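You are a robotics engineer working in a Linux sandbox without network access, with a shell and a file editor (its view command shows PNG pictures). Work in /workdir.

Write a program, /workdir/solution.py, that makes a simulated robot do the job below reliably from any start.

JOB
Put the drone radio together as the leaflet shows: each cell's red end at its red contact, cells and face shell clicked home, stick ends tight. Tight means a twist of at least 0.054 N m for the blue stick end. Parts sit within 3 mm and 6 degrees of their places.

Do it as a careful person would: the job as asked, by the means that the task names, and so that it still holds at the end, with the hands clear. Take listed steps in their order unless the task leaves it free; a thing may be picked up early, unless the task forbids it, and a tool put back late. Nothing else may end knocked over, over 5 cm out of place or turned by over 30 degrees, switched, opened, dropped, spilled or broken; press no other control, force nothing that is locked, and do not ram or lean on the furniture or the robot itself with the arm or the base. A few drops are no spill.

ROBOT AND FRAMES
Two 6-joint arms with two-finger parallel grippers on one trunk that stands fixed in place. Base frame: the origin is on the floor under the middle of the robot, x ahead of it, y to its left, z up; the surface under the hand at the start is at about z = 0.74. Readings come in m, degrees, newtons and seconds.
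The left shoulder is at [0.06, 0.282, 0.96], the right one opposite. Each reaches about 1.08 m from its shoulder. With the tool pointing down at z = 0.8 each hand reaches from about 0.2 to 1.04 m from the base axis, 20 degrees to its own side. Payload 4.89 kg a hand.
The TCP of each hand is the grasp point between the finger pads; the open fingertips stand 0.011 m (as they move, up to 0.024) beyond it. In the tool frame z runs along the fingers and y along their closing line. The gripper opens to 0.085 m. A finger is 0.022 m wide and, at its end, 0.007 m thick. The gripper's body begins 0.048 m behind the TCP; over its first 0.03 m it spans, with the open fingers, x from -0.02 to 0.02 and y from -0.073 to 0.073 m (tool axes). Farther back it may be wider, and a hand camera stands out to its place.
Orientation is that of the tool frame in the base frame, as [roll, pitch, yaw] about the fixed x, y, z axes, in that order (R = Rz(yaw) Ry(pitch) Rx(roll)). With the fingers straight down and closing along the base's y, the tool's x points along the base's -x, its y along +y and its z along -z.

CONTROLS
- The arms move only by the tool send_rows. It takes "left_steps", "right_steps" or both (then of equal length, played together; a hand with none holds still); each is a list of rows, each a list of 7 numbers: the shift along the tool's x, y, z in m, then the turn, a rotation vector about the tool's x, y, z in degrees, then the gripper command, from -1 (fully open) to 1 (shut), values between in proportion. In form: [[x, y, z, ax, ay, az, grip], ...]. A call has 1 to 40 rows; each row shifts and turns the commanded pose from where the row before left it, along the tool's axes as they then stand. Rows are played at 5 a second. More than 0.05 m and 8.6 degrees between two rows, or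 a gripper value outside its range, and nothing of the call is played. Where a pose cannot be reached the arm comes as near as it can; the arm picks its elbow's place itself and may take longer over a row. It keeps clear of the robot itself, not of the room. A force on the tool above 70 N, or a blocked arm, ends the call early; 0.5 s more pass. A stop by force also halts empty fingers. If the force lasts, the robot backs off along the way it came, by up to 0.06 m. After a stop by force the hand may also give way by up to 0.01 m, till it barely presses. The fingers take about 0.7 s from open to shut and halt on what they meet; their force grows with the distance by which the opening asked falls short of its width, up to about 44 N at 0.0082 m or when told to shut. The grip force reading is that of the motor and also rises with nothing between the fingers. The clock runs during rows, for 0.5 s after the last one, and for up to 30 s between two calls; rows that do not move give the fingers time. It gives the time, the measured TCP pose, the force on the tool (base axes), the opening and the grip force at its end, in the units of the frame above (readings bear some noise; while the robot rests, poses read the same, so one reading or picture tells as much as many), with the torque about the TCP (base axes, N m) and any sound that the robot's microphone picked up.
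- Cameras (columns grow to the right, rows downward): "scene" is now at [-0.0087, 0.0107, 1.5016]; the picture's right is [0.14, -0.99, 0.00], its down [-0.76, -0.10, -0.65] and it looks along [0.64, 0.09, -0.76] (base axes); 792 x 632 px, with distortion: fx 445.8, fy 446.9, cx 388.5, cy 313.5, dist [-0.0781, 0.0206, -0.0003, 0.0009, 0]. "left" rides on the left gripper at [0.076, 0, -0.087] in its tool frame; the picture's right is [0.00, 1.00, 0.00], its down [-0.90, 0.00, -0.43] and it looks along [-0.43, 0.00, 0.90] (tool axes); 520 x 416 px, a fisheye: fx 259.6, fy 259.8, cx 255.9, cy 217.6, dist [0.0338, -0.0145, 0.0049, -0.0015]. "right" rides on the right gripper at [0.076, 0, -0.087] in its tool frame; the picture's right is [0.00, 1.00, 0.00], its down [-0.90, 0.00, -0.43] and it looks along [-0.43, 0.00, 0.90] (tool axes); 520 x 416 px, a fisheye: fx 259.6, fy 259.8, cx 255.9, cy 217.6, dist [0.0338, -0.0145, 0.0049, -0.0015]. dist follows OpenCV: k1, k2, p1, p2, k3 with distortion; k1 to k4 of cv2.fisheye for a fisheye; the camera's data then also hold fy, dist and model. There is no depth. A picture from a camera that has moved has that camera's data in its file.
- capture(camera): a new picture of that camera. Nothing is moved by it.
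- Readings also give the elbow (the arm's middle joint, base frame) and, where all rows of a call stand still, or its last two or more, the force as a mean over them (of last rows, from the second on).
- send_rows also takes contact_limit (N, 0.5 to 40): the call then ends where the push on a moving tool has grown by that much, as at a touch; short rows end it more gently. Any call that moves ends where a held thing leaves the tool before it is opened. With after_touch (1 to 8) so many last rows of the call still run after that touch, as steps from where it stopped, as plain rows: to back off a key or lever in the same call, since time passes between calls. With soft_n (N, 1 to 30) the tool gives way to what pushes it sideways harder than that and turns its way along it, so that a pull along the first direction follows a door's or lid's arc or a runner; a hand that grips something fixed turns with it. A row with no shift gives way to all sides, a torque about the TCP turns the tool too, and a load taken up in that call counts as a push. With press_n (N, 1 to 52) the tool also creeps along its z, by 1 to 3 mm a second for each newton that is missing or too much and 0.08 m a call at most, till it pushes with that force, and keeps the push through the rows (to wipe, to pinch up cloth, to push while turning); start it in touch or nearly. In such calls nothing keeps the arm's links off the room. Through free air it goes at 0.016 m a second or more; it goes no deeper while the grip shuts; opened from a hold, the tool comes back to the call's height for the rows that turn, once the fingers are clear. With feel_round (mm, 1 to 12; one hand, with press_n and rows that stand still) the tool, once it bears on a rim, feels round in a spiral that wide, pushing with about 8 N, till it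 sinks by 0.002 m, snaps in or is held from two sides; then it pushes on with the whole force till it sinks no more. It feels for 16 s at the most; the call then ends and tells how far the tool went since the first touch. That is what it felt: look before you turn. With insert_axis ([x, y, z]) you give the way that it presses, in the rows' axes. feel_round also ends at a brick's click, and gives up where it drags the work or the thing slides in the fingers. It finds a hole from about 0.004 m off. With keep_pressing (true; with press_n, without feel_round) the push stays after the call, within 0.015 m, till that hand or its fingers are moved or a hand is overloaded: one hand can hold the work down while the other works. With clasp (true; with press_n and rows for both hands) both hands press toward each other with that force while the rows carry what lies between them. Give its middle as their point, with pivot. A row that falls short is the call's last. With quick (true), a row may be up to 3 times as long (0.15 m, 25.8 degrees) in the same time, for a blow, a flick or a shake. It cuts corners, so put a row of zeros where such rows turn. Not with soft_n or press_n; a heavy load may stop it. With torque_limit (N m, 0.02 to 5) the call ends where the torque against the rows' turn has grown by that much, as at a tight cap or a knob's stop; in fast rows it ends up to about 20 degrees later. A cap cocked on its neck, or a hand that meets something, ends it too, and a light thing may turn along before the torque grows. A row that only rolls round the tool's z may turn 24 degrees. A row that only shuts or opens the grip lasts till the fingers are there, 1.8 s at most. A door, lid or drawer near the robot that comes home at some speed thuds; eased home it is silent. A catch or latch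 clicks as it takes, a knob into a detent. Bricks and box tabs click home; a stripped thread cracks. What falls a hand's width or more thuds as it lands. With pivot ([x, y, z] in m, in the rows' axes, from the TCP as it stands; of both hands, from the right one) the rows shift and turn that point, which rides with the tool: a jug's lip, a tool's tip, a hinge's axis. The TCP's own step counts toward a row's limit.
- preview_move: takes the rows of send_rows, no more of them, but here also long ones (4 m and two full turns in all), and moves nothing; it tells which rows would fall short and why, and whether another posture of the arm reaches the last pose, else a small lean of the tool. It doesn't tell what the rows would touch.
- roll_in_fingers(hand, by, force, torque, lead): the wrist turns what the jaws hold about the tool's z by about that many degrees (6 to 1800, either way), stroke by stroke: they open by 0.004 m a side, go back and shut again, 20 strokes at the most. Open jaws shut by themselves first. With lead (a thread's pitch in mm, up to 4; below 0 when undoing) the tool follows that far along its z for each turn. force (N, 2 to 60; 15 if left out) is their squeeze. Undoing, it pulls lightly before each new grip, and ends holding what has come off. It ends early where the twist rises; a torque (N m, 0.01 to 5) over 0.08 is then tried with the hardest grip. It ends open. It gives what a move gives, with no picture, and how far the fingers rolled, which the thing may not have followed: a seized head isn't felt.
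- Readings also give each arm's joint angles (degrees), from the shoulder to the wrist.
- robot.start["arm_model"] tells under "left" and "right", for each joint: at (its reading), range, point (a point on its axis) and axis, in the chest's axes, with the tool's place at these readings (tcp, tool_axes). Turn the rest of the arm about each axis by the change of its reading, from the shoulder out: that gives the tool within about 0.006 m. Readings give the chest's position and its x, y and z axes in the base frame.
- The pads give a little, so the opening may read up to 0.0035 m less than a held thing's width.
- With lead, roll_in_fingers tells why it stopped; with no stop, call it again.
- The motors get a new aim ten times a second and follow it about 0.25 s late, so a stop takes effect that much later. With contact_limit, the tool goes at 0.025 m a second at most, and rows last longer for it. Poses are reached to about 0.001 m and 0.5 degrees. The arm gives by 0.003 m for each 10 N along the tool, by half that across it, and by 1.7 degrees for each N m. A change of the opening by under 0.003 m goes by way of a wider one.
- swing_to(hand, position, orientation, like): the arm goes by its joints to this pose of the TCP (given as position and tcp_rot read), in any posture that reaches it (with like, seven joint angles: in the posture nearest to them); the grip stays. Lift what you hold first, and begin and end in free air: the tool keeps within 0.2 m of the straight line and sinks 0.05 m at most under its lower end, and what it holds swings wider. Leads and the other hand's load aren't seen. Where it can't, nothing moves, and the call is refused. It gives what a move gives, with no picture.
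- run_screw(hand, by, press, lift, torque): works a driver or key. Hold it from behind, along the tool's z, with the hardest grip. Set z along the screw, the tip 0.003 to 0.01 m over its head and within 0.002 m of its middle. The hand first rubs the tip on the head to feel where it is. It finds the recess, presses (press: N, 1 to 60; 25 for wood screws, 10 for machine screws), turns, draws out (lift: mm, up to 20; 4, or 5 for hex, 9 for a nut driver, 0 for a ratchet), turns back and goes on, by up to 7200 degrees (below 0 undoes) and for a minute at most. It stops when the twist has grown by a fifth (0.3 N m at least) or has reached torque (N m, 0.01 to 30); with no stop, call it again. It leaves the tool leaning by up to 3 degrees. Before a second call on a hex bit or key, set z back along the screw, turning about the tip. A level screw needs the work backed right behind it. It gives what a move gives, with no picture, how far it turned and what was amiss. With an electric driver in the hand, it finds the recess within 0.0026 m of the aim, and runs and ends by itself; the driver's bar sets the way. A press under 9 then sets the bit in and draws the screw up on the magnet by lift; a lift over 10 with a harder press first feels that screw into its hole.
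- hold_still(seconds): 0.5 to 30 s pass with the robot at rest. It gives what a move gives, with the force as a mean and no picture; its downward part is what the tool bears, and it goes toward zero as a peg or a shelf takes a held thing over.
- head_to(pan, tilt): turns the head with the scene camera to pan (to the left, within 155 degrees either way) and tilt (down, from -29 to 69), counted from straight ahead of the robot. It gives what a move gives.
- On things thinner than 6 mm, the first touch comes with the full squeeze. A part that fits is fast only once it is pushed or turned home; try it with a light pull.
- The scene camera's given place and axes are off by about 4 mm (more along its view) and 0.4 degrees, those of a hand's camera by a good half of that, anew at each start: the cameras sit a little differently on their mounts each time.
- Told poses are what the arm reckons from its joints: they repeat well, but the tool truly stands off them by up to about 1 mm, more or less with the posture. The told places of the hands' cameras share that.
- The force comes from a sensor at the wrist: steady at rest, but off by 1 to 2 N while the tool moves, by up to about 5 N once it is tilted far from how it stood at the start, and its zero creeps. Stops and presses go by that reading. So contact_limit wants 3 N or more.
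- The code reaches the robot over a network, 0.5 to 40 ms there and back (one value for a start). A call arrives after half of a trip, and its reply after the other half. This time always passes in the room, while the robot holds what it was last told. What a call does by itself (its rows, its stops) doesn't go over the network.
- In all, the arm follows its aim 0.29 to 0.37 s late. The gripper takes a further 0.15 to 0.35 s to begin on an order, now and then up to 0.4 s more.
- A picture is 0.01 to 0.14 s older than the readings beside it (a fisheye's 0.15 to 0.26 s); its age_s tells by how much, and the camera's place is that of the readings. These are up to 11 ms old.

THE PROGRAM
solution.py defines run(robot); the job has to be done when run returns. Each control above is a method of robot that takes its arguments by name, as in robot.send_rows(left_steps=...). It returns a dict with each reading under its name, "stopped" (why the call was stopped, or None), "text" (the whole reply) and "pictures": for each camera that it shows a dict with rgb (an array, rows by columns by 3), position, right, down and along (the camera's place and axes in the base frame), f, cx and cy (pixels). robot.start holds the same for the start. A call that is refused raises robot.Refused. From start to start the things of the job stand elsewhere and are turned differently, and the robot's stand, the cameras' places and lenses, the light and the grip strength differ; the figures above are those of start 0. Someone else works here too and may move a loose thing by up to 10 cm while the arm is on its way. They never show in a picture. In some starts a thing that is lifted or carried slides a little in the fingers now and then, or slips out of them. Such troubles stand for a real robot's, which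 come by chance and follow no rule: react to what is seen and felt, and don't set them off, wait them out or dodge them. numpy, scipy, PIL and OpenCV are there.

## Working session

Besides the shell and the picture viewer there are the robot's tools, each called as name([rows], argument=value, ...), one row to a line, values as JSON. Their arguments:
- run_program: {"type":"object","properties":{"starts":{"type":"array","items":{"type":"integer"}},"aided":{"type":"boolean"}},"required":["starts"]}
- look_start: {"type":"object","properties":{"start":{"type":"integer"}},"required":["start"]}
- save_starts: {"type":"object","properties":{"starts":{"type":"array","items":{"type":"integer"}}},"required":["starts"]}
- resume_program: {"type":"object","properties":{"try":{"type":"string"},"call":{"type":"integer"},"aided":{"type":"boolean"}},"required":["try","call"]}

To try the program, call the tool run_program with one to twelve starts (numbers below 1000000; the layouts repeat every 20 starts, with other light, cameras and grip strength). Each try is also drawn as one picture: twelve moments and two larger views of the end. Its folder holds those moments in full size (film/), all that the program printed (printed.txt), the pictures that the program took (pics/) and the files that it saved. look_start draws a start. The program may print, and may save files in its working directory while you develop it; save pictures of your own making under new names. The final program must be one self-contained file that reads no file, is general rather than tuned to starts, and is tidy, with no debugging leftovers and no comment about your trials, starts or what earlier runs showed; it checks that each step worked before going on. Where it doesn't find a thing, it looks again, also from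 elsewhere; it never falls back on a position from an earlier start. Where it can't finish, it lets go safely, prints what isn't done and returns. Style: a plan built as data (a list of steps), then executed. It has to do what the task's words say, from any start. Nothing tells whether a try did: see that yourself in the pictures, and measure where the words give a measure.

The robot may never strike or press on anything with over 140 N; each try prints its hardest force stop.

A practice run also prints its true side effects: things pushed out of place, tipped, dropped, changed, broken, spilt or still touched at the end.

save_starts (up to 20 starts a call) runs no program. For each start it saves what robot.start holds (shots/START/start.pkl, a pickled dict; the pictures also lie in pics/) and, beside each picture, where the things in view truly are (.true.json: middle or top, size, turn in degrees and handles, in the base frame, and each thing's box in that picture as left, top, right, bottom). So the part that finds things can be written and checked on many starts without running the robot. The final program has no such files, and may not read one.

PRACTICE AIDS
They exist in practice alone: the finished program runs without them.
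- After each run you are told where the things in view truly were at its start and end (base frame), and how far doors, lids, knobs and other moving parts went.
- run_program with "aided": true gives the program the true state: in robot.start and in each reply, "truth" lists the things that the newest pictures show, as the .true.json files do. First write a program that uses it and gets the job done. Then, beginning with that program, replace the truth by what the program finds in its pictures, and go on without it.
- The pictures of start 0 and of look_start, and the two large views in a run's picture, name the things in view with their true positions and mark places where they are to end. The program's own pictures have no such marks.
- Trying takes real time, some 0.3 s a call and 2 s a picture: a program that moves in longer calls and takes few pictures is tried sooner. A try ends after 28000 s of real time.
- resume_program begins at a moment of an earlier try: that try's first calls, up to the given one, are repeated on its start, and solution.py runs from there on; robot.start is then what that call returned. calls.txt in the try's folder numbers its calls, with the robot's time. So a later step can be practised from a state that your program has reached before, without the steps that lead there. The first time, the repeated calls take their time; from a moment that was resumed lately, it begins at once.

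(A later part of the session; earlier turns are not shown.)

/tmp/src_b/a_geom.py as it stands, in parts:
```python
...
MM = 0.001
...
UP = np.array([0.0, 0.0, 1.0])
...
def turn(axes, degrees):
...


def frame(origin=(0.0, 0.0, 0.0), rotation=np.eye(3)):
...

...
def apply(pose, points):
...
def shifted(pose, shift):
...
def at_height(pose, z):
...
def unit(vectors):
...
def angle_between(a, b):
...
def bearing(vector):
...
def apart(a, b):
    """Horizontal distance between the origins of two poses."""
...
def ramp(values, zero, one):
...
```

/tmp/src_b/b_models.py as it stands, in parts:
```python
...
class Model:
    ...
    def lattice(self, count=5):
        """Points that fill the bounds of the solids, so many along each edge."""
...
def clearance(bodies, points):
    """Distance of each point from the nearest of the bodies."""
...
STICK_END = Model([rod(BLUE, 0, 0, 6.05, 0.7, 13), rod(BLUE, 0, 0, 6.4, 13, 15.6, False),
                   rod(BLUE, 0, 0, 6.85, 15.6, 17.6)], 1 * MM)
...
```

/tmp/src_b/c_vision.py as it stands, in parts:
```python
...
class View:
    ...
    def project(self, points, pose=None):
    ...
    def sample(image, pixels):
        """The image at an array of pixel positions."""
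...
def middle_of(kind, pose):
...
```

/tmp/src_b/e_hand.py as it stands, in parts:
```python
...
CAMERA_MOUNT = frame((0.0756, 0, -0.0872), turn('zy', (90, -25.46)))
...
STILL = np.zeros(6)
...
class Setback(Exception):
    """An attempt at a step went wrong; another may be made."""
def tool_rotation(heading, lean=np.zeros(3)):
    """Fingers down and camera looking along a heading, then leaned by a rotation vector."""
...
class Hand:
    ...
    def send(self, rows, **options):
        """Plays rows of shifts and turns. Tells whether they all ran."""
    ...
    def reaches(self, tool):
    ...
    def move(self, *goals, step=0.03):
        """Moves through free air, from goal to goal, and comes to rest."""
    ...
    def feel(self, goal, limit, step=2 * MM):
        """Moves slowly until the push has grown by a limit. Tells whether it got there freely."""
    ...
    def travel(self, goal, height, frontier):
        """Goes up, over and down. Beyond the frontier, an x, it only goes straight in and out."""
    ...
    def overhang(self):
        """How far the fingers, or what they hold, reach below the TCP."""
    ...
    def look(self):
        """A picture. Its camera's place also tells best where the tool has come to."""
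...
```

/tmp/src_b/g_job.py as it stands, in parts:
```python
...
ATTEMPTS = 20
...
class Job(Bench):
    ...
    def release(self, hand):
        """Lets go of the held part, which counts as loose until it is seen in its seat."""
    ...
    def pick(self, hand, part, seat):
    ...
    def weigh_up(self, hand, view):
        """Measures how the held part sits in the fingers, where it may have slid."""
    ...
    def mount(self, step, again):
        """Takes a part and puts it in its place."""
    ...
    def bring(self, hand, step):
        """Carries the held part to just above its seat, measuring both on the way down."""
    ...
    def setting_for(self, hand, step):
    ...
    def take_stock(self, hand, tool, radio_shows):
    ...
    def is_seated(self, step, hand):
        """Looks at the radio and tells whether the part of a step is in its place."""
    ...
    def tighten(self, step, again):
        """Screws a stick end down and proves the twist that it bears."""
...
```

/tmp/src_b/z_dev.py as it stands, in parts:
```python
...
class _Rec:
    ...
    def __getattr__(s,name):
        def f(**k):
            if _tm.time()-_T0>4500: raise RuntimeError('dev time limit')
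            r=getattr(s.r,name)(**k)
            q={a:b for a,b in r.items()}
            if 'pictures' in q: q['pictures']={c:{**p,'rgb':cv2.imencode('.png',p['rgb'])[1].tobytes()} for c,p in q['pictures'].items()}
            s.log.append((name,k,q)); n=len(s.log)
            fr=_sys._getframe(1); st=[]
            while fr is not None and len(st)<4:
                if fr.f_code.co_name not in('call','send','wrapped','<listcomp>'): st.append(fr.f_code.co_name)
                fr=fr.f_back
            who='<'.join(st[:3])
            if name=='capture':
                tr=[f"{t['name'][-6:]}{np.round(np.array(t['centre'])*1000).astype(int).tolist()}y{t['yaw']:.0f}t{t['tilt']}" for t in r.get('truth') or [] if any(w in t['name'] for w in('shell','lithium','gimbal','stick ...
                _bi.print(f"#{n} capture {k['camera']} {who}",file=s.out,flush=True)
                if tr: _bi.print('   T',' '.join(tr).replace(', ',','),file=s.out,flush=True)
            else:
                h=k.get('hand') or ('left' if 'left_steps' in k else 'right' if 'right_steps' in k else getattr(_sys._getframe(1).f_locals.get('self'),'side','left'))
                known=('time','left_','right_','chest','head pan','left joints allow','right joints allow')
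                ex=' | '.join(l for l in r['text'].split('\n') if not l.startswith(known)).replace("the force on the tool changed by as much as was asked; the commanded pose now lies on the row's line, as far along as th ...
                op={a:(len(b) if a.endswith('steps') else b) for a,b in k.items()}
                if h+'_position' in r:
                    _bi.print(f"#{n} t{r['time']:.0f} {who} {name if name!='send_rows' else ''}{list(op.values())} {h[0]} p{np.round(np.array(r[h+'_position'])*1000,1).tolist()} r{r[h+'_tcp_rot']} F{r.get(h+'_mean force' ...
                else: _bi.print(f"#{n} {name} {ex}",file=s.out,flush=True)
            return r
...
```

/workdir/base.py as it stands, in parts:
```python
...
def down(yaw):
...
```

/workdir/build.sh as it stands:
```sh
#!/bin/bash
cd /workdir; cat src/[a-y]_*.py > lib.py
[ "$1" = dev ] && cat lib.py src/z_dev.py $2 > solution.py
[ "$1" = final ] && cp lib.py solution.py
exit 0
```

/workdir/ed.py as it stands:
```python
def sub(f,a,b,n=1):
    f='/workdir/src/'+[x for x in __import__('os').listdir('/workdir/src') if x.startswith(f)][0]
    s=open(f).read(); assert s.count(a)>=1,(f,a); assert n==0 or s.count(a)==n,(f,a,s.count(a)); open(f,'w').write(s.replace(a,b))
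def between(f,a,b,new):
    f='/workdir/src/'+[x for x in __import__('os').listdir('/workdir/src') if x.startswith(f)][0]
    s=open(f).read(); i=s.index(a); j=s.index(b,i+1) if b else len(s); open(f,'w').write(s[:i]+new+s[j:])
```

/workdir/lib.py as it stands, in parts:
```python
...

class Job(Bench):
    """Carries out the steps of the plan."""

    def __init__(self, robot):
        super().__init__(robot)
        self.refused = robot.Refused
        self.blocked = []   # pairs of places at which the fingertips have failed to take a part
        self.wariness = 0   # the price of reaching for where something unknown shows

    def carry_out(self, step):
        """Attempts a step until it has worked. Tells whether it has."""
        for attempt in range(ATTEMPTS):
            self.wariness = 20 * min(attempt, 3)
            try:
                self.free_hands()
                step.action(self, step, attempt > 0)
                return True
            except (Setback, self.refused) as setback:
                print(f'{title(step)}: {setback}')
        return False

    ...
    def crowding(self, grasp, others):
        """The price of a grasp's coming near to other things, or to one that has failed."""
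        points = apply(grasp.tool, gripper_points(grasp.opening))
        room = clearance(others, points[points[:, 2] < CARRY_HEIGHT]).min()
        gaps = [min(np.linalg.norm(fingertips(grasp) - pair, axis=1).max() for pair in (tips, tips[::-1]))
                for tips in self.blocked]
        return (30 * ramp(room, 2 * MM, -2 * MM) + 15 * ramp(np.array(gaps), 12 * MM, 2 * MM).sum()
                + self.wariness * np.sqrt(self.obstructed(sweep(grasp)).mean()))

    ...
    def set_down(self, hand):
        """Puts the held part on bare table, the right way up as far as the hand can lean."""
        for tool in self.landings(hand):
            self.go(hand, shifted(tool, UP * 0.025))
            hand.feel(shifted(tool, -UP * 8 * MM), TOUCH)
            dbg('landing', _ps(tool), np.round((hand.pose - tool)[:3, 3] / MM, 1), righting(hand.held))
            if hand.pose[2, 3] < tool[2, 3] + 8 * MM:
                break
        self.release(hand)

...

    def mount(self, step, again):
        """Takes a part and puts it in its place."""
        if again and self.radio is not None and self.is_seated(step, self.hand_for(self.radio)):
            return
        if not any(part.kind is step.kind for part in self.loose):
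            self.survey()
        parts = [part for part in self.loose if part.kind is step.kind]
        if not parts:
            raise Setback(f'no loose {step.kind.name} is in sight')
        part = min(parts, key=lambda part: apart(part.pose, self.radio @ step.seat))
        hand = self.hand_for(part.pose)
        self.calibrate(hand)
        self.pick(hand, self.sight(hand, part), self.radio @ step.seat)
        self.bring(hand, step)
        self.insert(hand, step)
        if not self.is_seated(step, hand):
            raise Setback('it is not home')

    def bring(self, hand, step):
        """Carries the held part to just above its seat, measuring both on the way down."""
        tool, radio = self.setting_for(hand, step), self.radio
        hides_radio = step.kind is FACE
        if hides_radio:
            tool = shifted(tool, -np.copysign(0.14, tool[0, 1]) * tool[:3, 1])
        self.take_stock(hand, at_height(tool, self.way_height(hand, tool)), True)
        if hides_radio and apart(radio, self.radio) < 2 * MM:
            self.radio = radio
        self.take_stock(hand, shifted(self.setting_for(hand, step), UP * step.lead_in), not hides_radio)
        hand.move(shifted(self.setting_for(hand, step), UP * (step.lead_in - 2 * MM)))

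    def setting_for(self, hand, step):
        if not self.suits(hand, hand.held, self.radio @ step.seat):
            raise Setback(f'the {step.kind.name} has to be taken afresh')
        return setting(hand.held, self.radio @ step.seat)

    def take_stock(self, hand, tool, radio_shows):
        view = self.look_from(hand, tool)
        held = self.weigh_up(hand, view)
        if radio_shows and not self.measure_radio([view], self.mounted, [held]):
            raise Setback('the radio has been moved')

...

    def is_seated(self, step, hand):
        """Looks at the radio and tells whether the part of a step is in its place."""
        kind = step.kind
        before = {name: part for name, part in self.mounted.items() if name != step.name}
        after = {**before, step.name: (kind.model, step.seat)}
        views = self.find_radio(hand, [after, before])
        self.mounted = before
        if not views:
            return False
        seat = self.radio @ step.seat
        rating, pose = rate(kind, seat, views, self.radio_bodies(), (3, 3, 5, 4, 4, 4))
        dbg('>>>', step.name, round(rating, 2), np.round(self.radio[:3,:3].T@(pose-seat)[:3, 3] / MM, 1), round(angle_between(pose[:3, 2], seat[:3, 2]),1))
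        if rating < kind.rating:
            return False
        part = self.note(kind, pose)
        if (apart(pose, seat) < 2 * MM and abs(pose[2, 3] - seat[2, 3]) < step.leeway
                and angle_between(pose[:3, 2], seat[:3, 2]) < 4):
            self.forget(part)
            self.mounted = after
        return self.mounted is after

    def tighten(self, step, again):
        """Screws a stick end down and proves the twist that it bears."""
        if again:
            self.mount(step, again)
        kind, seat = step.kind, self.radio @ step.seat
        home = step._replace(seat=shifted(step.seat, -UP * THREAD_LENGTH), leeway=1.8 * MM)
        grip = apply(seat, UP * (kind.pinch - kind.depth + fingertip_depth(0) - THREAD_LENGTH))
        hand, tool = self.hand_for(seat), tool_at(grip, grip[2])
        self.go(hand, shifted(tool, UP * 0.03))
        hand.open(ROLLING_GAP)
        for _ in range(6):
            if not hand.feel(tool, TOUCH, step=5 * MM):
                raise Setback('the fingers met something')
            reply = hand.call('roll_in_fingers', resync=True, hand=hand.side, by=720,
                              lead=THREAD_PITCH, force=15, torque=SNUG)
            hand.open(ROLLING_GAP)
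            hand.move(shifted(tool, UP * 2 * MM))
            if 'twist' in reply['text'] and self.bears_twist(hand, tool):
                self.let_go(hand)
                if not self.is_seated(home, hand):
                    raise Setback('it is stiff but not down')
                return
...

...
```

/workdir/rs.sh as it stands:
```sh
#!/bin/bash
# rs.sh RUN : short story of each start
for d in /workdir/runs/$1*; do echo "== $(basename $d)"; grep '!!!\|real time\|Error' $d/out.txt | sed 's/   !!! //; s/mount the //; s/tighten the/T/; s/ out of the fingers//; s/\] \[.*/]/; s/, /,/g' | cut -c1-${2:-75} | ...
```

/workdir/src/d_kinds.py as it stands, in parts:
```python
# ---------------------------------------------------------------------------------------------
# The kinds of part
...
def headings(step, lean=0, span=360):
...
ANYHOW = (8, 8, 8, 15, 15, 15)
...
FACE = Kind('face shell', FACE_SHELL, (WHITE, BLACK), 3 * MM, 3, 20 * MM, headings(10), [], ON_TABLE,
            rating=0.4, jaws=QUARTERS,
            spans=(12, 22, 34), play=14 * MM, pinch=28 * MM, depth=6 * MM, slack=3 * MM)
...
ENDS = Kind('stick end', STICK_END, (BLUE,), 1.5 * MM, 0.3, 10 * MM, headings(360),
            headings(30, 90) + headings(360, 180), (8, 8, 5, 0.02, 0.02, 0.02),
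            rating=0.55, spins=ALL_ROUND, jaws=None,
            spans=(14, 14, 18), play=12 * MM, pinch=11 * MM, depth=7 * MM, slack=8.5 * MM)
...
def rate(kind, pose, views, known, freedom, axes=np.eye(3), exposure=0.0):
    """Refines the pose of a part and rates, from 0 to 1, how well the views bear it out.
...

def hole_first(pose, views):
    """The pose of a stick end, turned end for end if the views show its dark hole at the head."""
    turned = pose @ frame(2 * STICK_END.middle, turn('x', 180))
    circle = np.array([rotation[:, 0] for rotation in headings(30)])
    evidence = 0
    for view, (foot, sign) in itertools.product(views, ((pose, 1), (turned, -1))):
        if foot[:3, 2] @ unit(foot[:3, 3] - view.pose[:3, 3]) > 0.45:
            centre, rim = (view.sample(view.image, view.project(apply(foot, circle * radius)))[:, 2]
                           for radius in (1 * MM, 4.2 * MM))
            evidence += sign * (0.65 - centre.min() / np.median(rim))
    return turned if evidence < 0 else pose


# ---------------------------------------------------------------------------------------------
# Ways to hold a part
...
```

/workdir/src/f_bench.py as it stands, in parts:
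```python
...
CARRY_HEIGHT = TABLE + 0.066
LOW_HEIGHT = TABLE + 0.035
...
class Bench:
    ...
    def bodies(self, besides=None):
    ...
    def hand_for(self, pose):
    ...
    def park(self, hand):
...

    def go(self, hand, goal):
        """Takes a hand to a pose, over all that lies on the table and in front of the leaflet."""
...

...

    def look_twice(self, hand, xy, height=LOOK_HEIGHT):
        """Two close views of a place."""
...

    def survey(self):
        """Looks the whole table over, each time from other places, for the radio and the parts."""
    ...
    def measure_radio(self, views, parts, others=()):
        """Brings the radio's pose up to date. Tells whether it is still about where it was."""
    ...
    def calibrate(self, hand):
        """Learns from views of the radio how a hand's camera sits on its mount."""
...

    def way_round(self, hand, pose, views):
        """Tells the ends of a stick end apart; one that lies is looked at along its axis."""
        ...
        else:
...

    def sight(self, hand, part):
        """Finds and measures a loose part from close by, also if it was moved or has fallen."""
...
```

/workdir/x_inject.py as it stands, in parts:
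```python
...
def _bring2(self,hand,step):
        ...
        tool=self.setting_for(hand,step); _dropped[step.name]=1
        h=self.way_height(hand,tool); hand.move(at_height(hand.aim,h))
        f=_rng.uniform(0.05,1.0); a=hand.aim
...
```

```bash
cd /workdir && python - <<'EOF'
from ed import *
between('f_',"    def way_round(","    def sight(",'''    def look_along(self, hand, pose):
        """A view of one end of a lying stick end, from as low as what stands around it allows."""
        middle, heading = middle_of(ENDS, pose), bearing(pose[:3, 2] * np.copysign(1, pose[0, 2]))
        for lean, back in ((-30, 0), (-15, 0.03), (0, 0.06)):
            tool = frame(middle, tool_rotation(heading) @ turn('y', lean)) @ frame([back, 0, -0.095])
            eye = (tool @ CAMERA_MOUNT)[:3, 3]
            if hand.reaches(tool) and clearance(self.bodies(), np.linspace(eye, middle, 40)[:-3]).min() > 6 * MM:
                break
        return self.look_from(hand, tool)

    def way_round(self, hand, pose, views):
        """Tells the ends of a stick end apart."""
        if abs(pose[2, 2]) > 0.95:
            rotation = turn('x', 0 if pose[2, 2] > 0 else 180)
            pose, freedom = frame(middle_of(ENDS, pose) - rotation @ STICK_END.middle, rotation), ENDS.freedom
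        else:
            views, freedom = views + [self.look_along(hand, pose)], ANYHOW
        pose = rate(ENDS, pose, views, self.bodies(), freedom)[1]
        return rate(ENDS, hole_first(pose, views), views, self.bodies(), freedom)[1]

''')
between('d_',"def hole_first(","# ------",'''def hole_first(pose, views):
    """The pose of a stick end, turned end for end if the views show its dark hole at the head."""
    turned = pose @ frame(2 * STICK_END.middle, turn('x', 180))
    circle = np.array([rotation[:, 0] for rotation in headings(30)])
    evidence = 0
    for view, (foot, sign) in itertools.product(views, ((pose, 1), (turned, -1))):
        squareness = foot[:3, 2] @ unit(foot[:3, 3] - view.pose[:3, 3])
        centre, rim = (view.sample(view.image, view.project(apply(foot, circle * radius)))[:, 2] + 1
                       for radius in (1 * MM, 4.2 * MM))
        evidence += sign * ramp(squareness, 0.45, 0.9) * (0.65 - centre.min() / np.median(rim))
    return turned if evidence < 0 else pose


''')
# 4 heights
between('f_',"    def go(self","    def look_twice",'''    def go(self, hand, goal, over=CARRY_HEIGHT):
        """Takes a hand to a pose, over all that lies on the table and in front of the leaflet."""
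        for other in self.hands:
            if other is not hand:
                self.park(other)
        frontier = 1.0 if self.radio is None else self.radio[0, 3] + 0.07
        hand.travel(goal, over + hand.overhang(), frontier)

    def carrying_height(self, hand, goal):
        """The height at which a part clears all on its way. Low is best: a cell may roll far."""
        points = np.concatenate([apply(pose, model.lattice(3)) for model, pose in self.bodies()])
        tall = points[points[:, 2] > LOW_HEIGHT - 5 * MM, None, :2]
        way = np.linspace(hand.aim[:2, 3], goal[:2, 3], 12)
        return LOW_HEIGHT if np.all(np.linalg.norm(tall - way, axis=-1) > 0.085) else CARRY_HEIGHT

    def look_from(self, hand, goal, over=CARRY_HEIGHT):
        self.go(hand, goal, over)
        return hand.look()

''')
between('g_',"    def bring(","    def setting_for",'''    def bring(self, hand, step):
        """Carries the held part to just above its seat, measuring both on the way down."""
        tool, radio = self.setting_for(hand, step), self.radio
        hides_radio = step.kind is FACE
        if hides_radio:
            tool = shifted(tool, -np.copysign(0.14, tool[0, 1]) * tool[:3, 1])
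        over = self.carrying_height(hand, tool)
        self.take_stock(hand, self.look_from(hand, at_height(tool, over + hand.overhang()), over), True)
        if hides_radio and apart(radio, self.radio) < 2 * MM:
            self.radio = radio
        tool = shifted(self.setting_for(hand, step), UP * step.lead_in)
        self.take_stock(hand, self.look_from(hand, tool, self.carrying_height(hand, tool)), not hides_radio)

''')
between('g_',"    def take_stock(","    def is_seated",'''    def take_stock(self, hand, view, radio_shows):
        held = self.weigh_up(hand, view)
        if radio_shows and not self.measure_radio([view], self.mounted, [held]):
            raise Setback('the radio has been moved')

    def insert(self, hand, step):
        """Pushes the held part home, feeling for the way in if it bears on a rim."""
        tool = self.setting_for(hand, step)
        hand.sounds = ''
        hand.move(at_height(tool, min(hand.aim[2, 3], tool[2, 3] + step.lead_in - 2 * MM)))
        hand.feel(shifted(tool, -UP * 8 * MM), step.push)
        for search in ({}, {'feel_round': 3}):
            if hand.pose[2, 3] - tool[2, 3] > 2.5 * MM and 'snap' not in hand.sounds:
                hand.send([STILL] * 5, press_n=max(step.push, 8), **search)
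        if step.clicks and 'snap' not in hand.sounds:
            hand.feel(shifted(hand.aim, -UP * 12 * MM), 1.6 * step.push)
        self.release(hand)

''')
sub('g_',"            self.go(hand, shifted(tool, UP * 0.025))\n","            self.go(hand, shifted(tool, UP * 0.025), CARRY_HEIGHT + 0.015)\n")
between('g_',"    def mount(","    def bring(",'''    def mount(self, step):
        """Takes a part and puts it in its place. One that is nearly there is first pushed on."""
        if self.attempt and self.radio is not None and self.is_seated(step, self.hand_for(self.radio)):
            return
        if not any(part.kind is step.kind for part in self.loose):
            self.survey()
        parts = [part for part in self.loose if part.kind is step.kind]
        if not parts:
            raise Setback(f'no loose {step.kind.name} is in sight')
        part = min(parts, key=lambda part: apart(part.pose, self.radio @ step.seat))
        hand = self.hand_for(part.pose)
        self.calibrate(hand)
        part, seat = self.sight(hand, part), self.radio @ step.seat
        self.pick(hand, part, seat)
        if not (step.clicks and self.attempt % 3 and is_near(part.pose, seat, 6 * MM, 8 * MM, 10)):
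            self.bring(hand, step)
        self.insert(hand, step)
        if not self.is_seated(step, hand):
            raise Setback('it is not home')

''')
sub('g_','''        if (apart(pose, seat) < 2 * MM and abs(pose[2, 3] - seat[2, 3]) < step.leeway
                and angle_between(pose[:3, 2], seat[:3, 2]) < 4):
''','''        if is_near(pose, seat, 2 * MM, step.leeway, 4):
''')
sub('g_','''class Job(Bench):''','''def is_near(pose, seat, across, upward, degrees):
    return (apart(pose, seat) < across and abs(pose[2, 3] - seat[2, 3]) < upward
            and angle_between(pose[:3, 2], seat[:3, 2]) < degrees)


class Job(Bench):''')
sub('g_',"        self.wariness = 0   # the price of reaching for where something unknown shows\n","        self.attempt = 0    # how many attempts at the present step have failed\n")
sub('g_','''        for attempt in range(ATTEMPTS):
            self.wariness = 20 * min(attempt, 3)
''','''        for self.attempt in range(ATTEMPTS):
''')
sub('g_',"step.action(self, step, attempt > 0)","step.action(self, step)")
sub('g_',"+ self.wariness * np.sqrt(","+ 20 * min(self.attempt, 3) * np.sqrt(")
sub('g_',"def tighten(self, step, again):","def tighten(self, step):")
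sub('g_','''        if again:
            self.mount(step, again)''','''        if self.attempt:
            self.mount(step)''')
EOF
sed -i 's/h=self.way_height(hand,tool);/h=self.carrying_height(hand,tool)+hand.overhang();/' x_inject.py
sed -i 's/_T0>4500/_T0>3300/' src/z_dev.py
grep -n "wariness\|way_height" src/*.py *.py | grep -v '^lib\|^solution'; ./build.sh dev && python -c "import solution"
```

```text
gj.py:28:        j.wariness=w; g=j.choose_grasp(j.hands[0],part,j.radio@PLAN[st].seat); print(j.obstructed(sweep(g)).mean())
```

run_program(starts=[200,201,202,203,204,205,206,207,208,209,210,211], aided=true)

```text
start 200: the program ran to its end; ended at 745 s after 298 calls; force stops 0; side effects: none; picture: runs/026_start200/film.png
truly, at the start (base frame, m): radio back shell middle [0.662, 0.094, 0.751], turned -177.0 degrees; stick gimbal middle [0.682, -0.222, 0.762], turned 78.0 degrees; stick gimbal middle [0.704, -0.019, 0.762], turned -87.0 degrees; lithium cell middle [0.517, 0.072, 0.757], turned 82.0 degrees; lithium cell middle [0.596, -0.033, 0.749], turned -73.0 degrees; radio face shell middle [0.624, 0.272, 0.757], turned -5.0 degrees; blue stick end middle [0.664, -0.077, 0.749], turned -37.0 degrees; blue stick end middle [0.742, -0.082, 0.749], turned -132.0 degrees; peg block middle [0.67, -0.135, 0.747], turned -90.0 degrees; red plug middle [0.62, -0.272, 0.746], turned 180.0 degrees; green plug middle [0.51, -0.28, 0.746], turned 180.0 degrees; blue plug middle [0.565, -0.317, 0.746], turned 180.0 degrees; purple spacer middle [0.638, 0.511, 0.763], turned -90.0 degrees; purple spacer middle [0.588, 0.511, 0.763], turned -90.0 degrees; purple spacer middle [0.688, 0.511, 0.763], turned -90.0 degrees; yellow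 plug middle [0.675, -0.33, 0.746], turned 180.0 degrees
truly, at the end (base frame, m): radio back shell middle [0.664, 0.093, 0.751], turned -178.0 degrees; stick gimbal middle [0.712, 0.083, 0.766], turned 91.0 degrees; stick gimbal middle [0.616, 0.08, 0.766], turned -89.0 degrees; radio face shell middle [0.663, 0.104, 0.771], turned -178.0 degrees; blue stick end middle [0.616, 0.08, 0.79], turned -31.0 degrees; blue stick end middle [0.712, 0.083, 0.79], turned -128.0 degrees; purple spacer middle [0.588, 0.511, 0.763], turned -90.0 degrees; brass thumb nut middle [0.588, 0.559, 0.753], turned -90.0 degrees; orange motor arm middle [0.583, 0.674, 0.757], turned -90.0 degrees; purple spacer middle [0.638, 0.511, 0.763], turned -90.0 degrees; brass thumb nut middle [0.638, 0.559, 0.753], turned -90.0 degrees; green plug middle [0.51, -0.28, 0.746], turned 180.0 degrees; blue plug middle [0.565, -0.317, 0.746], turned 180.0 degrees

start 201: the program ran to its end; ended at 675 s after 265 calls; force stops 0; side effects: none; picture: runs/026_start201/film.png
truly, at the start (base frame, m): radio back shell middle [0.617, 0.103, 0.751], turned -93.0 degrees; stick gimbal middle [0.452, -0.012, 0.762], turned 36.0 degrees; stick gimbal middle [0.58, -0.025, 0.762], turned 177.0 degrees; lithium cell middle [0.419, 0.191, 0.749], turned 88.0 degrees; lithium cell middle [0.435, 0.073, 0.751], turned -170.0 degrees; radio face shell middle [0.59, 0.363, 0.757], turned 148.0 degrees; blue stick end middle [0.735, 0.158, 0.749], turned -25.0 degrees; blue stick end middle [0.689, -0.105, 0.749], turned 179.0 degrees; peg block middle [0.62, -0.085, 0.747], turned -90.0 degrees; red plug middle [0.57, -0.222, 0.746], turned 180.0 degrees; green plug middle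 [0.46, -0.23, 0.746], turned 180.0 degrees; blue plug middle [0.515, -0.267, 0.746], turned 180.0 degrees; yellow plug middle [0.625, -0.28, 0.746], turned 180.0 degrees; purple spacer middle [0.688, 0.561, 0.763], turned -90.0 degrees; purple spacer middle [0.638, 0.561, 0.763], turned -90.0 degrees; purple spacer middle [0.588, 0.561, 0.763], turned -90.0 degrees
truly, at the end (base frame, m): radio back shell middle [0.617, 0.101, 0.751], turned -95.0 degrees; stick gimbal middle [0.632, 0.148, 0.766], turned -6.0 degrees; stick gimbal middle [0.624, 0.052, 0.766], turned 174.0 degrees; radio face shell middle [0.606, 0.102, 0.771], turned -95.0 degrees; blue stick end middle [0.624, 0.052, 0.79], turned -23.0 degrees; blue stick end middle [0.632, 0.148, 0.79], turned 175.0 degrees; purple spacer middle [0.538, 0.561, 0.763], turned -90.0 degrees; brass thumb nut middle [0.538, 0.609, 0.753], turned -90.0 degrees; purple spacer middle [0.588, 0.561, 0.763], turned -90.0 degrees; brass thumb nut middle [0.588, 0.609, 0.753], turned -90.0 degrees; orange motor arm middle [0.533, 0.724, 0.757], turned -90.0 degrees; purple spacer middle [0.638, 0.561, 0.763], turned -90.0 degrees; brass thumb nut middle [0.638, 0.609, 0.753], turned -90.0 degrees; peg board middle [0.638, 0.585, 0.747], turned -90.0 degrees; silver motor arm middle [0.598, 0.724, 0.757], turned -90.0 degrees

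start 202: the program ran to its end; ended at 695 s after 272 calls; force stops 0; side effects: none; picture: runs/026_start202/film.png
truly, at the start (base frame, m): radio back shell middle [0.668, 0.097, 0.751], turned -104.0 degrees; stick gimbal middle [0.517, -0.169, 0.762], turned 140.0 degrees; stick gimbal middle [0.54, -0.022, 0.762], turned 74.0 degrees; lithium cell middle [0.495, 0.238, 0.751], turned 177.0 degrees; lithium cell middle [0.478, -0.013, 0.749], turned 87.0 degrees; radio face shell middle [0.631, 0.301, 0.757], turned -2.0 degrees; blue stick end middle [0.607, -0.213, 0.749], turned 62.0 degrees; blue stick end middle [0.782, -0.136, 0.749], turned 36.0 degrees; red plug middle [0.57, -0.222, 0.746], turned 180.0 degrees; blue plug middle [0.515, -0.267, 0.746], turned 180.0 degrees; green plug middle [0.46, -0.23, 0.746], turned 180.0 degrees; cell rest middle [0.475, 0.178, 0.749], turned -71.0 degrees; yellow plug middle [0.625, -0.28, 0.746], turned 180.0 degrees; peg block middle [0.62, -0.085, 0.747], turned -90.0 degrees; radio leaflet middle [0.893, 0.152, 0.873], turned -96.0 degrees; purple spacer middle [0.588, 0.561, 0.763], turned -90.0 degrees
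truly, at the end (base frame, m): radio back shell middle [0.669, 0.097, 0.751], turned -105.0 degrees; stick gimbal middle [0.692, 0.141, 0.766], turned 164.0 degrees; stick gimbal middle [0.668, 0.048, 0.766], turned 74.0 degrees; radio face shell middle [0.659, 0.1, 0.771], turned -105.0 degrees; blue stick end middle [0.692, 0.141, 0.79], turned 66.0 degrees; blue stick end middle [0.668, 0.048, 0.79], turned 41.0 degrees; purple spacer middle [0.538, 0.561, 0.763], turned -90.0 degrees; brass thumb nut middle [0.538, 0.609, 0.753], turned -90.0 degrees; purple spacer middle [0.588, 0.561, 0.763], turned -90.0 degrees; brass thumb nut middle [0.588, 0.609, 0.753], turned -90.0 degrees; orange motor arm middle [0.533, 0.724, 0.757], turned -90.0 degrees; purple spacer middle [0.638, 0.561, 0.763], turned -90.0 degrees; brass thumb nut middle [0.638, 0.609, 0.753], turned -90.0 degrees; peg board middle [0.638, 0.585, 0.747], turned -90.0 degrees

start 203: the program ran to its end; ended at 739 s after 291 calls; force stops 0; side effects: none; picture: runs/026_start203/film.png
truly, at the start (base frame, m): radio back shell middle [0.701, 0.036, 0.751], turned -65.0 degrees; stick gimbal middle [0.557, -0.155, 0.762], turned -48.0 degrees; stick gimbal middle [0.863, -0.214, 0.762], turned 35.0 degrees; lithium cell middle [0.53, 0.243, 0.749], turned 16.0 degrees; lithium cell middle [0.509, -0.026, 0.751], turned -14.0 degrees; radio face shell middle [0.717, 0.283, 0.757], turned -73.0 degrees; blue stick end middle [0.669, -0.137, 0.749], turned 3.0 degrees; blue stick end middle [0.735, -0.121, 0.749], turned -105.0 degrees; yellow plug middle [0.675, -0.38, 0.746], turned 180.0 degrees; blue plug middle [0.565, -0.367, 0.746], turned 180.0 degrees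; red plug middle [0.62, -0.322, 0.746], turned 180.0 degrees; green plug middle [0.51, -0.33, 0.746], turned 180.0 degrees; cell rest middle [0.536, 0.019, 0.749], turned -86.0 degrees; peg block middle [0.67, -0.185, 0.747], turned -90.0 degrees; wiring chart middle [0.99, -0.55, 0.923], turned -90.0 degrees; purple spacer middle [0.638, 0.461, 0.763], turned -90.0 degrees
truly, at the end (base frame, m): radio back shell middle [0.701, 0.033, 0.751], turned -67.0 degrees; stick gimbal middle [0.731, -0.007, 0.766], turned -67.0 degrees; stick gimbal middle [0.693, 0.081, 0.766], turned 22.0 degrees; radio face shell middle [0.692, 0.029, 0.771], turned -67.0 degrees; blue stick end middle [0.693, 0.081, 0.79], turned 4.0 degrees; blue stick end middle [0.731, -0.007, 0.79], turned -106.0 degrees; purple spacer middle [0.588, 0.461, 0.763], turned -90.0 degrees; brass thumb nut middle [0.588, 0.509, 0.753], turned -90.0 degrees; orange motor arm middle [0.583, 0.624, 0.757], turned -90.0 degrees; green plug middle [0.51, -0.33, 0.746], turned 180.0 degrees; blue plug middle [0.565, -0.367, 0.746], turned 180.0 degrees; purple spacer middle [0.638, 0.461, 0.763], turned -90.0 degrees; brass thumb nut middle [0.638, 0.509, 0.753], turned -90.0 degrees

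start 204: the program ran to its end; ended at 682 s after 282 calls; force stops 0; side effects: none; picture: runs/026_start204/film.png
truly, at the start (base frame, m): radio back shell middle [0.723, 0.15, 0.751], turned -67.0 degrees; stick gimbal middle [0.588, 0.033, 0.762], turned -93.0 degrees; stick gimbal middle [0.726, -0.14, 0.762], turned 170.0 degrees; lithium cell middle [0.522, 0.398, 0.749], turned -94.0 degrees; lithium cell middle [0.512, 0.125, 0.751], turned -7.0 degrees; radio face shell middle [0.667, 0.379, 0.757], turned -118.0 degrees; blue stick end middle [0.537, -0.071, 0.749], turned -32.0 degrees; blue stick end middle [0.707, -0.01, 0.749], turned -124.0 degrees; green plug middle [0.51, -0.18, 0.746], turned 180.0 degrees; blue plug middle [0.565, -0.217, 0.746], turned 180.0 degrees; red plug middle [0.62, -0.172, 0.746], turned 180.0 degrees; yellow plug middle [0.675, -0.23, 0.746], turned 180.0 degrees; peg block middle [0.67, -0.035, 0.747], turned -90.0 degrees; purple spacer middle [0.688, 0.611, 0.763], turned -90.0 degrees; purple spacer middle [0.738, 0.611, 0.763], turned -90.0 degrees; purple spacer middle [0.638, 0.611, 0.763], turned -90.0 degrees
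truly, at the end (base frame, m): radio back shell middle [0.724, 0.149, 0.751], turned -66.0 degrees; stick gimbal middle [0.754, 0.11, 0.766], turned -67.0 degrees; stick gimbal middle [0.716, 0.197, 0.766], turned -157.0 degrees; radio face shell middle [0.715, 0.145, 0.771], turned -66.0 degrees; blue stick end middle [0.716, 0.197, 0.79], turned -35.0 degrees; blue stick end middle [0.754, 0.11, 0.79], turned -125.0 degrees; purple spacer middle [0.588, 0.611, 0.763], turned -90.0 degrees; brass thumb nut middle [0.588, 0.659, 0.753], turned -90.0 degrees; purple spacer middle [0.638, 0.611, 0.763], turned -90.0 degrees

start 205: the program ran to its end; ended at 643 s after 258 calls; force stops 0; side effects: none; picture: runs/026_start205/film.png
truly, at the start (base frame, m): radio back shell middle [0.624, 0.055, 0.751], turned -117.0 degrees; stick gimbal middle [0.694, -0.179, 0.762], turned -12.0 degrees; stick gimbal middle [0.476, -0.161, 0.762], turned 177.0 degrees; lithium cell middle [0.412, 0.261, 0.749], turned 176.0 degrees; lithium cell middle [0.466, -0.059, 0.749], turned -57.0 degrees; radio face shell middle [0.577, 0.359, 0.757], turned 101.0 degrees; blue stick end middle [0.589, -0.153, 0.759], turned 63.0 degrees; blue stick end middle [0.674, -0.125, 0.749], turned 30.0 degrees; yellow plug middle [0.575, -0.33, 0.746], turned -180.0 degrees; red plug middle [0.52, -0.272, 0.746], turned -180.0 degrees; blue plug middle [0.465, -0.317, 0.746], turned -180.0 degrees; cell rest middle [0.435, 0.08, 0.749], turned -90.0 degrees; radio leaflet middle [0.865, 0.072, 0.873], turned -85.0 degrees; peg block middle [0.554, -0.148, 0.747], turned -83.0 degrees; green plug middle [0.41, -0.28, 0.746], turned -180.0 degrees; wiring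 chart middle [0.89, -0.5, 0.923], turned -90.0 degrees
truly, at the end (base frame, m): radio back shell middle [0.623, 0.057, 0.751], turned -117.0 degrees; stick gimbal middle [0.611, 0.009, 0.766], turned -28.0 degrees; stick gimbal middle [0.655, 0.094, 0.766], turned 152.0 degrees; radio face shell middle [0.613, 0.062, 0.771], turned -117.0 degrees; blue stick end middle [0.655, 0.094, 0.79], turned 73.0 degrees; blue stick end middle [0.611, 0.009, 0.79], turned 32.0 degrees; purple spacer middle [0.488, 0.511, 0.763], turned -90.0 degrees; brass thumb nut middle [0.488, 0.559, 0.753], turned -90.0 degrees; purple spacer middle [0.538, 0.511, 0.763], turned -90.0 degrees; brass thumb nut middle [0.538, 0.559, 0.753], turned -90.0 degrees; orange motor arm middle [0.483, 0.674, 0.757], turned -90.0 degrees; purple spacer middle [0.588, 0.511, 0.763], turned -90.0 degrees; brass thumb nut middle [0.588, 0.559, 0.753], turned -90.0 degrees; silver motor arm middle [0.548, 0.674, 0.757], turned -90.0 degrees; blue plug middle [0.465, -0.317, 0.746], turned -180.0 degrees; peg board middle [0.588, 0.535, 0.747], turned -90.0 degrees

start 206: the program ran to its end; ended at 704 s after 284 calls; force stops 0; side effects: none; picture: runs/026_start206/film.png
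truly, at the start (base frame, m): radio back shell middle [0.729, 0.092, 0.751], turned 8.0 degrees; stick gimbal middle [0.547, -0.089, 0.762], turned -13.0 degrees; stick gimbal middle [0.759, -0.032, 0.762], turned -179.0 degrees; lithium cell middle [0.56, 0.201, 0.749], turned -48.0 degrees; lithium cell middle [0.548, -0.007, 0.757], turned -90.0 degrees; radio face shell middle [0.748, 0.368, 0.757], turned 76.0 degrees; blue stick end middle [0.647, -0.058, 0.749], turned -101.0 degrees; blue stick end middle [0.617, -0.135, 0.749], turned -79.0 degrees; yellow plug middle [0.725, -0.33, 0.746], turned -180.0 degrees; blue plug middle [0.615, -0.317, 0.746], turned -180.0 degrees; red plug middle [0.67, -0.272, 0.746], turned -180.0 degrees; green plug middle [0.56, -0.28, 0.746], turned -180.0 degrees; purple spacer middle [0.638, 0.511, 0.763], turned -90.0 degrees; purple spacer middle [0.688, 0.511, 0.763], turned -90.0 degrees; peg block middle [0.72, -0.135, 0.747], turned -90.0 degrees; purple spacer middle [0.738, 0.511, 0.763], turned -90.0 degrees
truly, at the end (base frame, m): radio back shell middle [0.736, 0.09, 0.751], turned 7.0 degrees; stick gimbal middle [0.687, 0.096, 0.766], turned 6.0 degrees; stick gimbal middle [0.782, 0.108, 0.766], turned -174.0 degrees; radio face shell middle [0.738, 0.08, 0.771], turned 7.0 degrees; blue stick end middle [0.782, 0.108, 0.79], turned -105.0 degrees; blue stick end middle [0.687, 0.096, 0.79], turned -78.0 degrees; purple spacer middle [0.638, 0.511, 0.763], turned -90.0 degrees; brass thumb nut middle [0.638, 0.559, 0.753], turned -90.0 degrees

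start 207: the program ran to its end; ended at 806 s after 389 calls; force stops 0; side effects: none; picture: runs/026_start207/film.png
truly, at the start (base frame, m): radio back shell middle [0.579, 0.168, 0.751], turned -94.0 degrees; stick gimbal middle [0.425, -0.01, 0.762], turned -31.0 degrees; stick gimbal middle [0.42, -0.157, 0.762], turned 13.0 degrees; lithium cell middle [0.423, 0.291, 0.749], turned -89.0 degrees; lithium cell middle [0.414, 0.066, 0.751], turned -177.0 degrees; radio face shell middle [0.599, 0.419, 0.757], turned 79.0 degrees; blue stick end middle [0.537, 0.051, 0.749], turned -145.0 degrees; blue stick end middle [0.538, -0.045, 0.749], turned 34.0 degrees; purple spacer middle [0.638, 0.561, 0.763], turned -90.0 degrees; peg block middle [0.57, -0.085, 0.747], turned -90.0 degrees; red plug middle [0.52, -0.222, 0.746], turned 180.0 degrees; red antenna middle [0.688, 0.609, 0.777], turned -90.0 degrees; purple spacer middle [0.588, 0.561, 0.763], turned -90.0 degrees; yellow plug middle [0.575, -0.28, 0.746], turned 180.0 degrees; blue plug middle [0.465, -0.267, 0.746], turned 180.0 degrees; purple spacer middle [0.538, 0.561, 0.763], turned -90.0 degrees
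truly, at the end (base frame, m): radio back shell middle [0.578, 0.168, 0.751], turned -95.0 degrees; stick gimbal middle [0.585, 0.119, 0.766], turned -6.0 degrees; stick gimbal middle [0.594, 0.215, 0.766], turned -6.0 degrees; radio face shell middle [0.568, 0.169, 0.771], turned -95.0 degrees; blue stick end middle [0.585, 0.119, 0.79], turned -142.0 degrees; blue stick end middle [0.594, 0.215, 0.79], turned 35.0 degrees; purple spacer middle [0.488, 0.561, 0.763], turned -90.0 degrees; brass thumb nut middle [0.488, 0.609, 0.753], turned -90.0 degrees; purple spacer middle [0.538, 0.561, 0.763], turned -90.0 degrees; brass thumb nut middle [0.538, 0.609, 0.753], turned -90.0 degrees; purple spacer middle [0.588, 0.561, 0.763], turned -90.0 degrees; orange motor arm middle [0.483, 0.724, 0.757], turned -90.0 degrees; brass thumb nut middle [0.588, 0.609, 0.753], turned -90.0 degrees; peg board middle [0.588, 0.585, 0.747], turned -90.0 degrees; silver motor arm middle [0.548, 0.724, 0.757], turned -90.0 degrees; purple spacer middle [0.638, 0.561, 0.763], turned -90.0 degrees

start 208: the program ran to its end; ended at 699 s after 283 calls; force stops 0; side effects: none; picture: runs/026_start208/film.png
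truly, at the start (base frame, m): radio back shell middle [0.612, 0.104, 0.751], turned -85.0 degrees; stick gimbal middle [0.612, -0.203, 0.762], turned -30.0 degrees; stick gimbal middle [0.506, -0.195, 0.762], turned -74.0 degrees; lithium cell middle [0.455, 0.085, 0.757], turned 72.0 degrees; lithium cell middle [0.46, -0.038, 0.749], turned 79.0 degrees; radio face shell middle [0.542, 0.372, 0.757], turned -122.0 degrees; blue stick end middle [0.641, -0.055, 0.749], turned -178.0 degrees; blue stick end middle [0.584, -0.088, 0.749], turned 169.0 degrees; purple spacer middle [0.638, 0.511, 0.763], turned -90.0 degrees; purple spacer middle [0.588, 0.511, 0.763], turned -90.0 degrees; yellow plug middle [0.575, -0.33, 0.746], turned 180.0 degrees; radio leaflet middle [0.843, 0.081, 0.873], turned -102.0 degrees; purple spacer middle [0.538, 0.511, 0.763], turned -90.0 degrees; peg block middle [0.57, -0.135, 0.747], turned -90.0 degrees; red plug middle [0.52, -0.272, 0.746], turned 180.0 degrees; red antenna middle [0.688, 0.559, 0.777], turned -90.0 degrees
truly, at the end (base frame, m): radio back shell middle [0.612, 0.102, 0.751], turned -83.0 degrees; stick gimbal middle [0.629, 0.056, 0.766], turned 7.0 degrees; stick gimbal middle [0.617, 0.151, 0.766], turned -84.0 degrees; radio face shell middle [0.601, 0.101, 0.771], turned -83.0 degrees; blue stick end middle [0.629, 0.056, 0.79], turned 179.0 degrees; blue stick end middle [0.617, 0.151, 0.79], turned 173.0 degrees; purple spacer middle [0.488, 0.511, 0.763], turned -90.0 degrees; brass thumb nut middle [0.488, 0.559, 0.753], turned -90.0 degrees; purple spacer middle [0.538, 0.511, 0.763], turned -90.0 degrees; brass thumb nut middle [0.538, 0.559, 0.753], turned -90.0 degrees; orange motor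 arm middle [0.483, 0.674, 0.757], turned -90.0 degrees; purple spacer middle [0.588, 0.511, 0.763], turned -90.0 degrees; brass thumb nut middle [0.588, 0.559, 0.753], turned -90.0 degrees; silver motor arm middle [0.548, 0.674, 0.757], turned -90.0 degrees; blue plug middle [0.465, -0.317, 0.746], turned 180.0 degrees; peg board middle [0.588, 0.535, 0.747], turned -90.0 degrees

start 209: the program ran to its end; ended at 680 s after 272 calls; force stops 0; side effects: none; picture: runs/026_start209/film.png
truly, at the start (base frame, m): radio back shell middle [0.617, 0.132, 0.751], turned -101.0 degrees; stick gimbal middle [0.623, -0.135, 0.762], turned -160.0 degrees; stick gimbal middle [0.721, -0.018, 0.762], turned 99.0 degrees; lithium cell middle [0.449, 0.224, 0.751], turned 41.0 degrees; lithium cell middle [0.467, 0.0, 0.749], turned -151.0 degrees; radio face shell middle [0.601, 0.396, 0.757], turned 123.0 degrees; blue stick end middle [0.629, 0.005, 0.749], turned 174.0 degrees; blue stick end middle [0.668, -0.075, 0.749], turned 21.0 degrees; red plug middle [0.57, -0.172, 0.746], turned -180.0 degrees; blue plug middle [0.515, -0.217, 0.746], turned -180.0 degrees; yellow plug middle [0.625, -0.23, 0.746], turned -180.0 degrees; peg block middle [0.62, -0.035, 0.747], turned -90.0 degrees; green plug middle [0.46, -0.18, 0.746], turned -180.0 degrees; cell rest middle [0.485, 0.18, 0.749], turned -90.0 degrees; radio leaflet middle [0.907, 0.104, 0.873], turned -90.0 degrees; purple spacer middle [0.538, 0.611, 0.763], turned -90.0 degrees
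truly, at the end (base frame, m): radio back shell middle [0.618, 0.134, 0.751], turned -102.0 degrees; stick gimbal middle [0.639, 0.179, 0.766], turned 167.0 degrees; stick gimbal middle [0.62, 0.085, 0.766], turned 77.0 degrees; radio face shell middle [0.608, 0.136, 0.771], turned -101.0 degrees; blue stick end middle [0.62, 0.085, 0.79], turned -177.0 degrees; blue stick end middle [0.639, 0.179, 0.79], turned 25.0 degrees; purple spacer middle [0.538, 0.611, 0.763], turned -90.0 degrees; brass thumb nut middle [0.538, 0.659, 0.753], turned -90.0 degrees; purple spacer middle [0.588, 0.611, 0.763], turned -90.0 degrees; brass thumb nut middle [0.588, 0.659, 0.753], turned -90.0 degrees; purple spacer middle [0.638, 0.611, 0.763], turned -90.0 degrees; orange motor arm middle [0.533, 0.774, 0.757], turned -90.0 degrees

start 210: the program ran to its end; ended at 739 s after 307 calls; force stops 0; side effects: none; picture: runs/026_start210/film.png
truly, at the start (base frame, m): radio back shell middle [0.667, 0.069, 0.751], turned -90.0 degrees; stick gimbal middle [0.676, -0.079, 0.762], turned -18.0 degrees; stick gimbal middle [0.429, 0.095, 0.762], turned -23.0 degrees; lithium cell middle [0.543, 0.073, 0.752], turned 18.0 degrees; lithium cell middle [0.441, -0.007, 0.749], turned -75.0 degrees; radio face shell middle [0.532, 0.278, 0.757], turned -151.0 degrees; blue stick end middle [0.51, -0.124, 0.749], turned 41.0 degrees; blue stick end middle [0.664, -0.239, 0.749], turned 149.0 degrees; peg block middle [0.62, -0.135, 0.747], turned -90.0 degrees; red plug middle [0.57, -0.272, 0.746], turned 180.0 degrees; green plug middle [0.46, -0.28, 0.746], turned 180.0 degrees; blue plug middle [0.515, -0.317, 0.746], turned 180.0 degrees; purple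 spacer middle [0.538, 0.511, 0.763], turned -90.0 degrees; cell rest middle [0.51, 0.019, 0.749], turned -99.0 degrees; purple spacer middle [0.588, 0.511, 0.763], turned -90.0 degrees; yellow plug middle [0.625, -0.33, 0.746], turned 180.0 degrees
truly, at the end (base frame, m): radio back shell middle [0.668, 0.067, 0.751], turned -90.0 degrees; stick gimbal middle [0.68, 0.019, 0.766], turned -1.0 degrees; stick gimbal middle [0.68, 0.115, 0.766], turned -1.0 degrees; radio face shell middle [0.658, 0.067, 0.771], turned -90.0 degrees; blue stick end middle [0.68, 0.019, 0.79], turned 47.0 degrees; blue stick end middle [0.68, 0.115, 0.79], turned 156.0 degrees; purple spacer middle [0.538, 0.511, 0.763], turned -90.0 degrees; brass thumb nut middle [0.538, 0.559, 0.753], turned -90.0 degrees; purple spacer middle [0.588, 0.511, 0.763], turned -90.0 degrees; orange motor arm middle [0.533, 0.674, 0.757], turned -90.0 degrees; brass thumb nut middle [0.588, 0.559, 0.753], turned -90.0 degrees; blue plug middle [0.515, -0.317, 0.746], turned 180.0 degrees; green plug middle [0.46, -0.28, 0.746], turned 180.0 degrees; purple spacer middle [0.638, 0.511, 0.763], turned -90.0 degrees; silver motor arm middle [0.598, 0.674, 0.757], turned -90.0 degrees; brass thumb nut middle [0.638, 0.559, 0.753], turned -90.0 degrees

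start 211: the program ran to its end; ended at 671 s after 286 calls; force stops 0; side effects: none; picture: runs/026_start211/film.png
truly, at the start (base frame, m): radio back shell middle [0.722, 0.121, 0.751], turned 8.0 degrees; stick gimbal middle [0.57, -0.138, 0.762], turned -85.0 degrees; stick gimbal middle [0.694, -0.16, 0.762], turned -153.0 degrees; lithium cell middle [0.536, 0.292, 0.749], turned -71.0 degrees; lithium cell middle [0.583, 0.181, 0.749], turned 86.0 degrees; radio face shell middle [0.71, 0.364, 0.757], turned 115.0 degrees; blue stick end middle [0.723, -0.007, 0.749], turned -154.0 degrees; blue stick end middle [0.792, -0.027, 0.749], turned -88.0 degrees; blue plug middle [0.565, -0.267, 0.746], turned 180.0 degrees; red plug middle [0.62, -0.222, 0.746], turned 180.0 degrees; yellow plug middle [0.675, -0.28, 0.746], turned 180.0 degrees; green plug middle [0.51, -0.23, 0.746], turned 180.0 degrees; purple spacer middle [0.638, 0.561, 0.763], turned -90.0 degrees; purple spacer middle [0.688, 0.561, 0.763], turned -90.0 degrees; peg block middle [0.67, -0.085, 0.747], turned -90.0 degrees; purple spacer middle [0.588, 0.561, 0.763], turned -90.0 degrees
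truly, at the end (base frame, m): radio back shell middle [0.726, 0.12, 0.751], turned 8.0 degrees; stick gimbal middle [0.676, 0.125, 0.766], turned -83.0 degrees; stick gimbal middle [0.771, 0.138, 0.766], turned -173.0 degrees; radio face shell middle [0.727, 0.11, 0.771], turned 8.0 degrees; blue stick end middle [0.771, 0.138, 0.79], turned -157.0 degrees; blue stick end middle [0.676, 0.125, 0.79], turned -88.0 degrees; purple spacer middle [0.588, 0.561, 0.763], turned -90.0 degrees; brass thumb nut middle [0.588, 0.609, 0.753], turned -90.0 degrees; purple spacer middle [0.638, 0.561, 0.763], turned -90.0 degrees; orange motor arm middle [0.583, 0.724, 0.757], turned -90.0 degrees; brass thumb nut middle [0.638, 0.609, 0.753], turned -90.0 degrees
```

```bash
cd /workdir && ./rs.sh 026; grep -h twists runs/026*/out.txt | cut -c1-120; grep -h '>>>' runs/026*/out.txt | awk '{k=$2$3; r=($2=="face"||$3=="cell"||$3=="gimbal")?$4:$5; if(!(k in m)||r<m[k])m[k]=r} END{for(k in m)print k,m[k]}'; for d in runs/026*; do grep -c snap $d/out.txt; done | tr '\n' ' '
```

```text
== 026_start200
second cell: the fingers missed the cell|The radio is together.|real time 773 cpu 71|
== 026_start201
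The radio is together.|real time 740 cpu 67|
== 026_start202
The radio is together.|real time 742 cpu 68|
== 026_start203
second cell: the fingers missed the cell|The radio is together.|real time 784 cpu 69|
== 026_start204
face shell: the face shell slipped|The radio is together.|real time 746 cpu 71|
== 026_start205
The radio is together.|real time 674 cpu 63|
== 026_start206
second cell: it is not home|The radio is together.|real time 759 cpu 63|
== 026_start207
The radio is together.|real time 868 cpu 67|
== 026_start208
first gimbal: the gimbal has been moved|The radio is together.|real time 779 cpu 68|
== 026_start209
The radio is together.|real time 738 cpu 79|
== 026_start210
first cell: the fingers met something|first cell: the cell has to be taken afresh|The radio is together.|real time 795 cpu 76|
== 026_start211
first gimbal: it is not home|The radio is together.|real time 724 cpu 64|
   twists [0.   0.01 0.08 0.09] 
   twists [0.    0.03  0.08  0.092] 
   twists [0.   0.07 0.08] 
   twists [0.    0.065 0.065 0.082 0.092] 
   twists [0.    0.053 0.078 0.085] heard: snap
   twists [0.   0.07 0.09] 
   twists [0.    0.072 0.088] 
   twists [0.    0.07  0.092] 
   twists [0.   0.07 0.08] 
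   twists [0.    0.068 0.09 ] 
   twists [0.    0.067 0.078] 
   twists [0.    0.075 0.067] 
   twists [0.    0.097 0.095] 
   twists [0.    0.073 0.095] 
   twists [0.    0.025 0.078 0.06  0.062 0.075 0.068] 
   twists [0.    0.038 0.05  0.053 0.055 0.042 0.035 0.038 0.045 0.015 0.055 0.055] 
   twists [0.    0.058 0.08  0.062 0.055 0.055 0.062 0.082 0.04  0.045 0.078 0.08 ] 
   twists [0.    0.07  0.068] 
   twists [0.    0.08  0.06  0.085 0.073] 
   twists [0.    0.065 0.068 0.073] 
   twists [0.    0.028 0.082 0.08 ] 
   twists [0.    0.038 0.077 0.09 ] 
   twists [0.    0.078 0.082] 
   twists [0.    0.065 0.065 0.08  0.07 ] 
   twists [0.    0.05  0.06  0.065 0.07  0.072] 
firststick 0.82
faceshell 0.0
secondcell 0.0
firstcell 0.02
firstgimbal 0.05
secondstick 0.87
secondgimbal 0.86
3 3 4 3 3 3 3 3 3 3 3 3 
```

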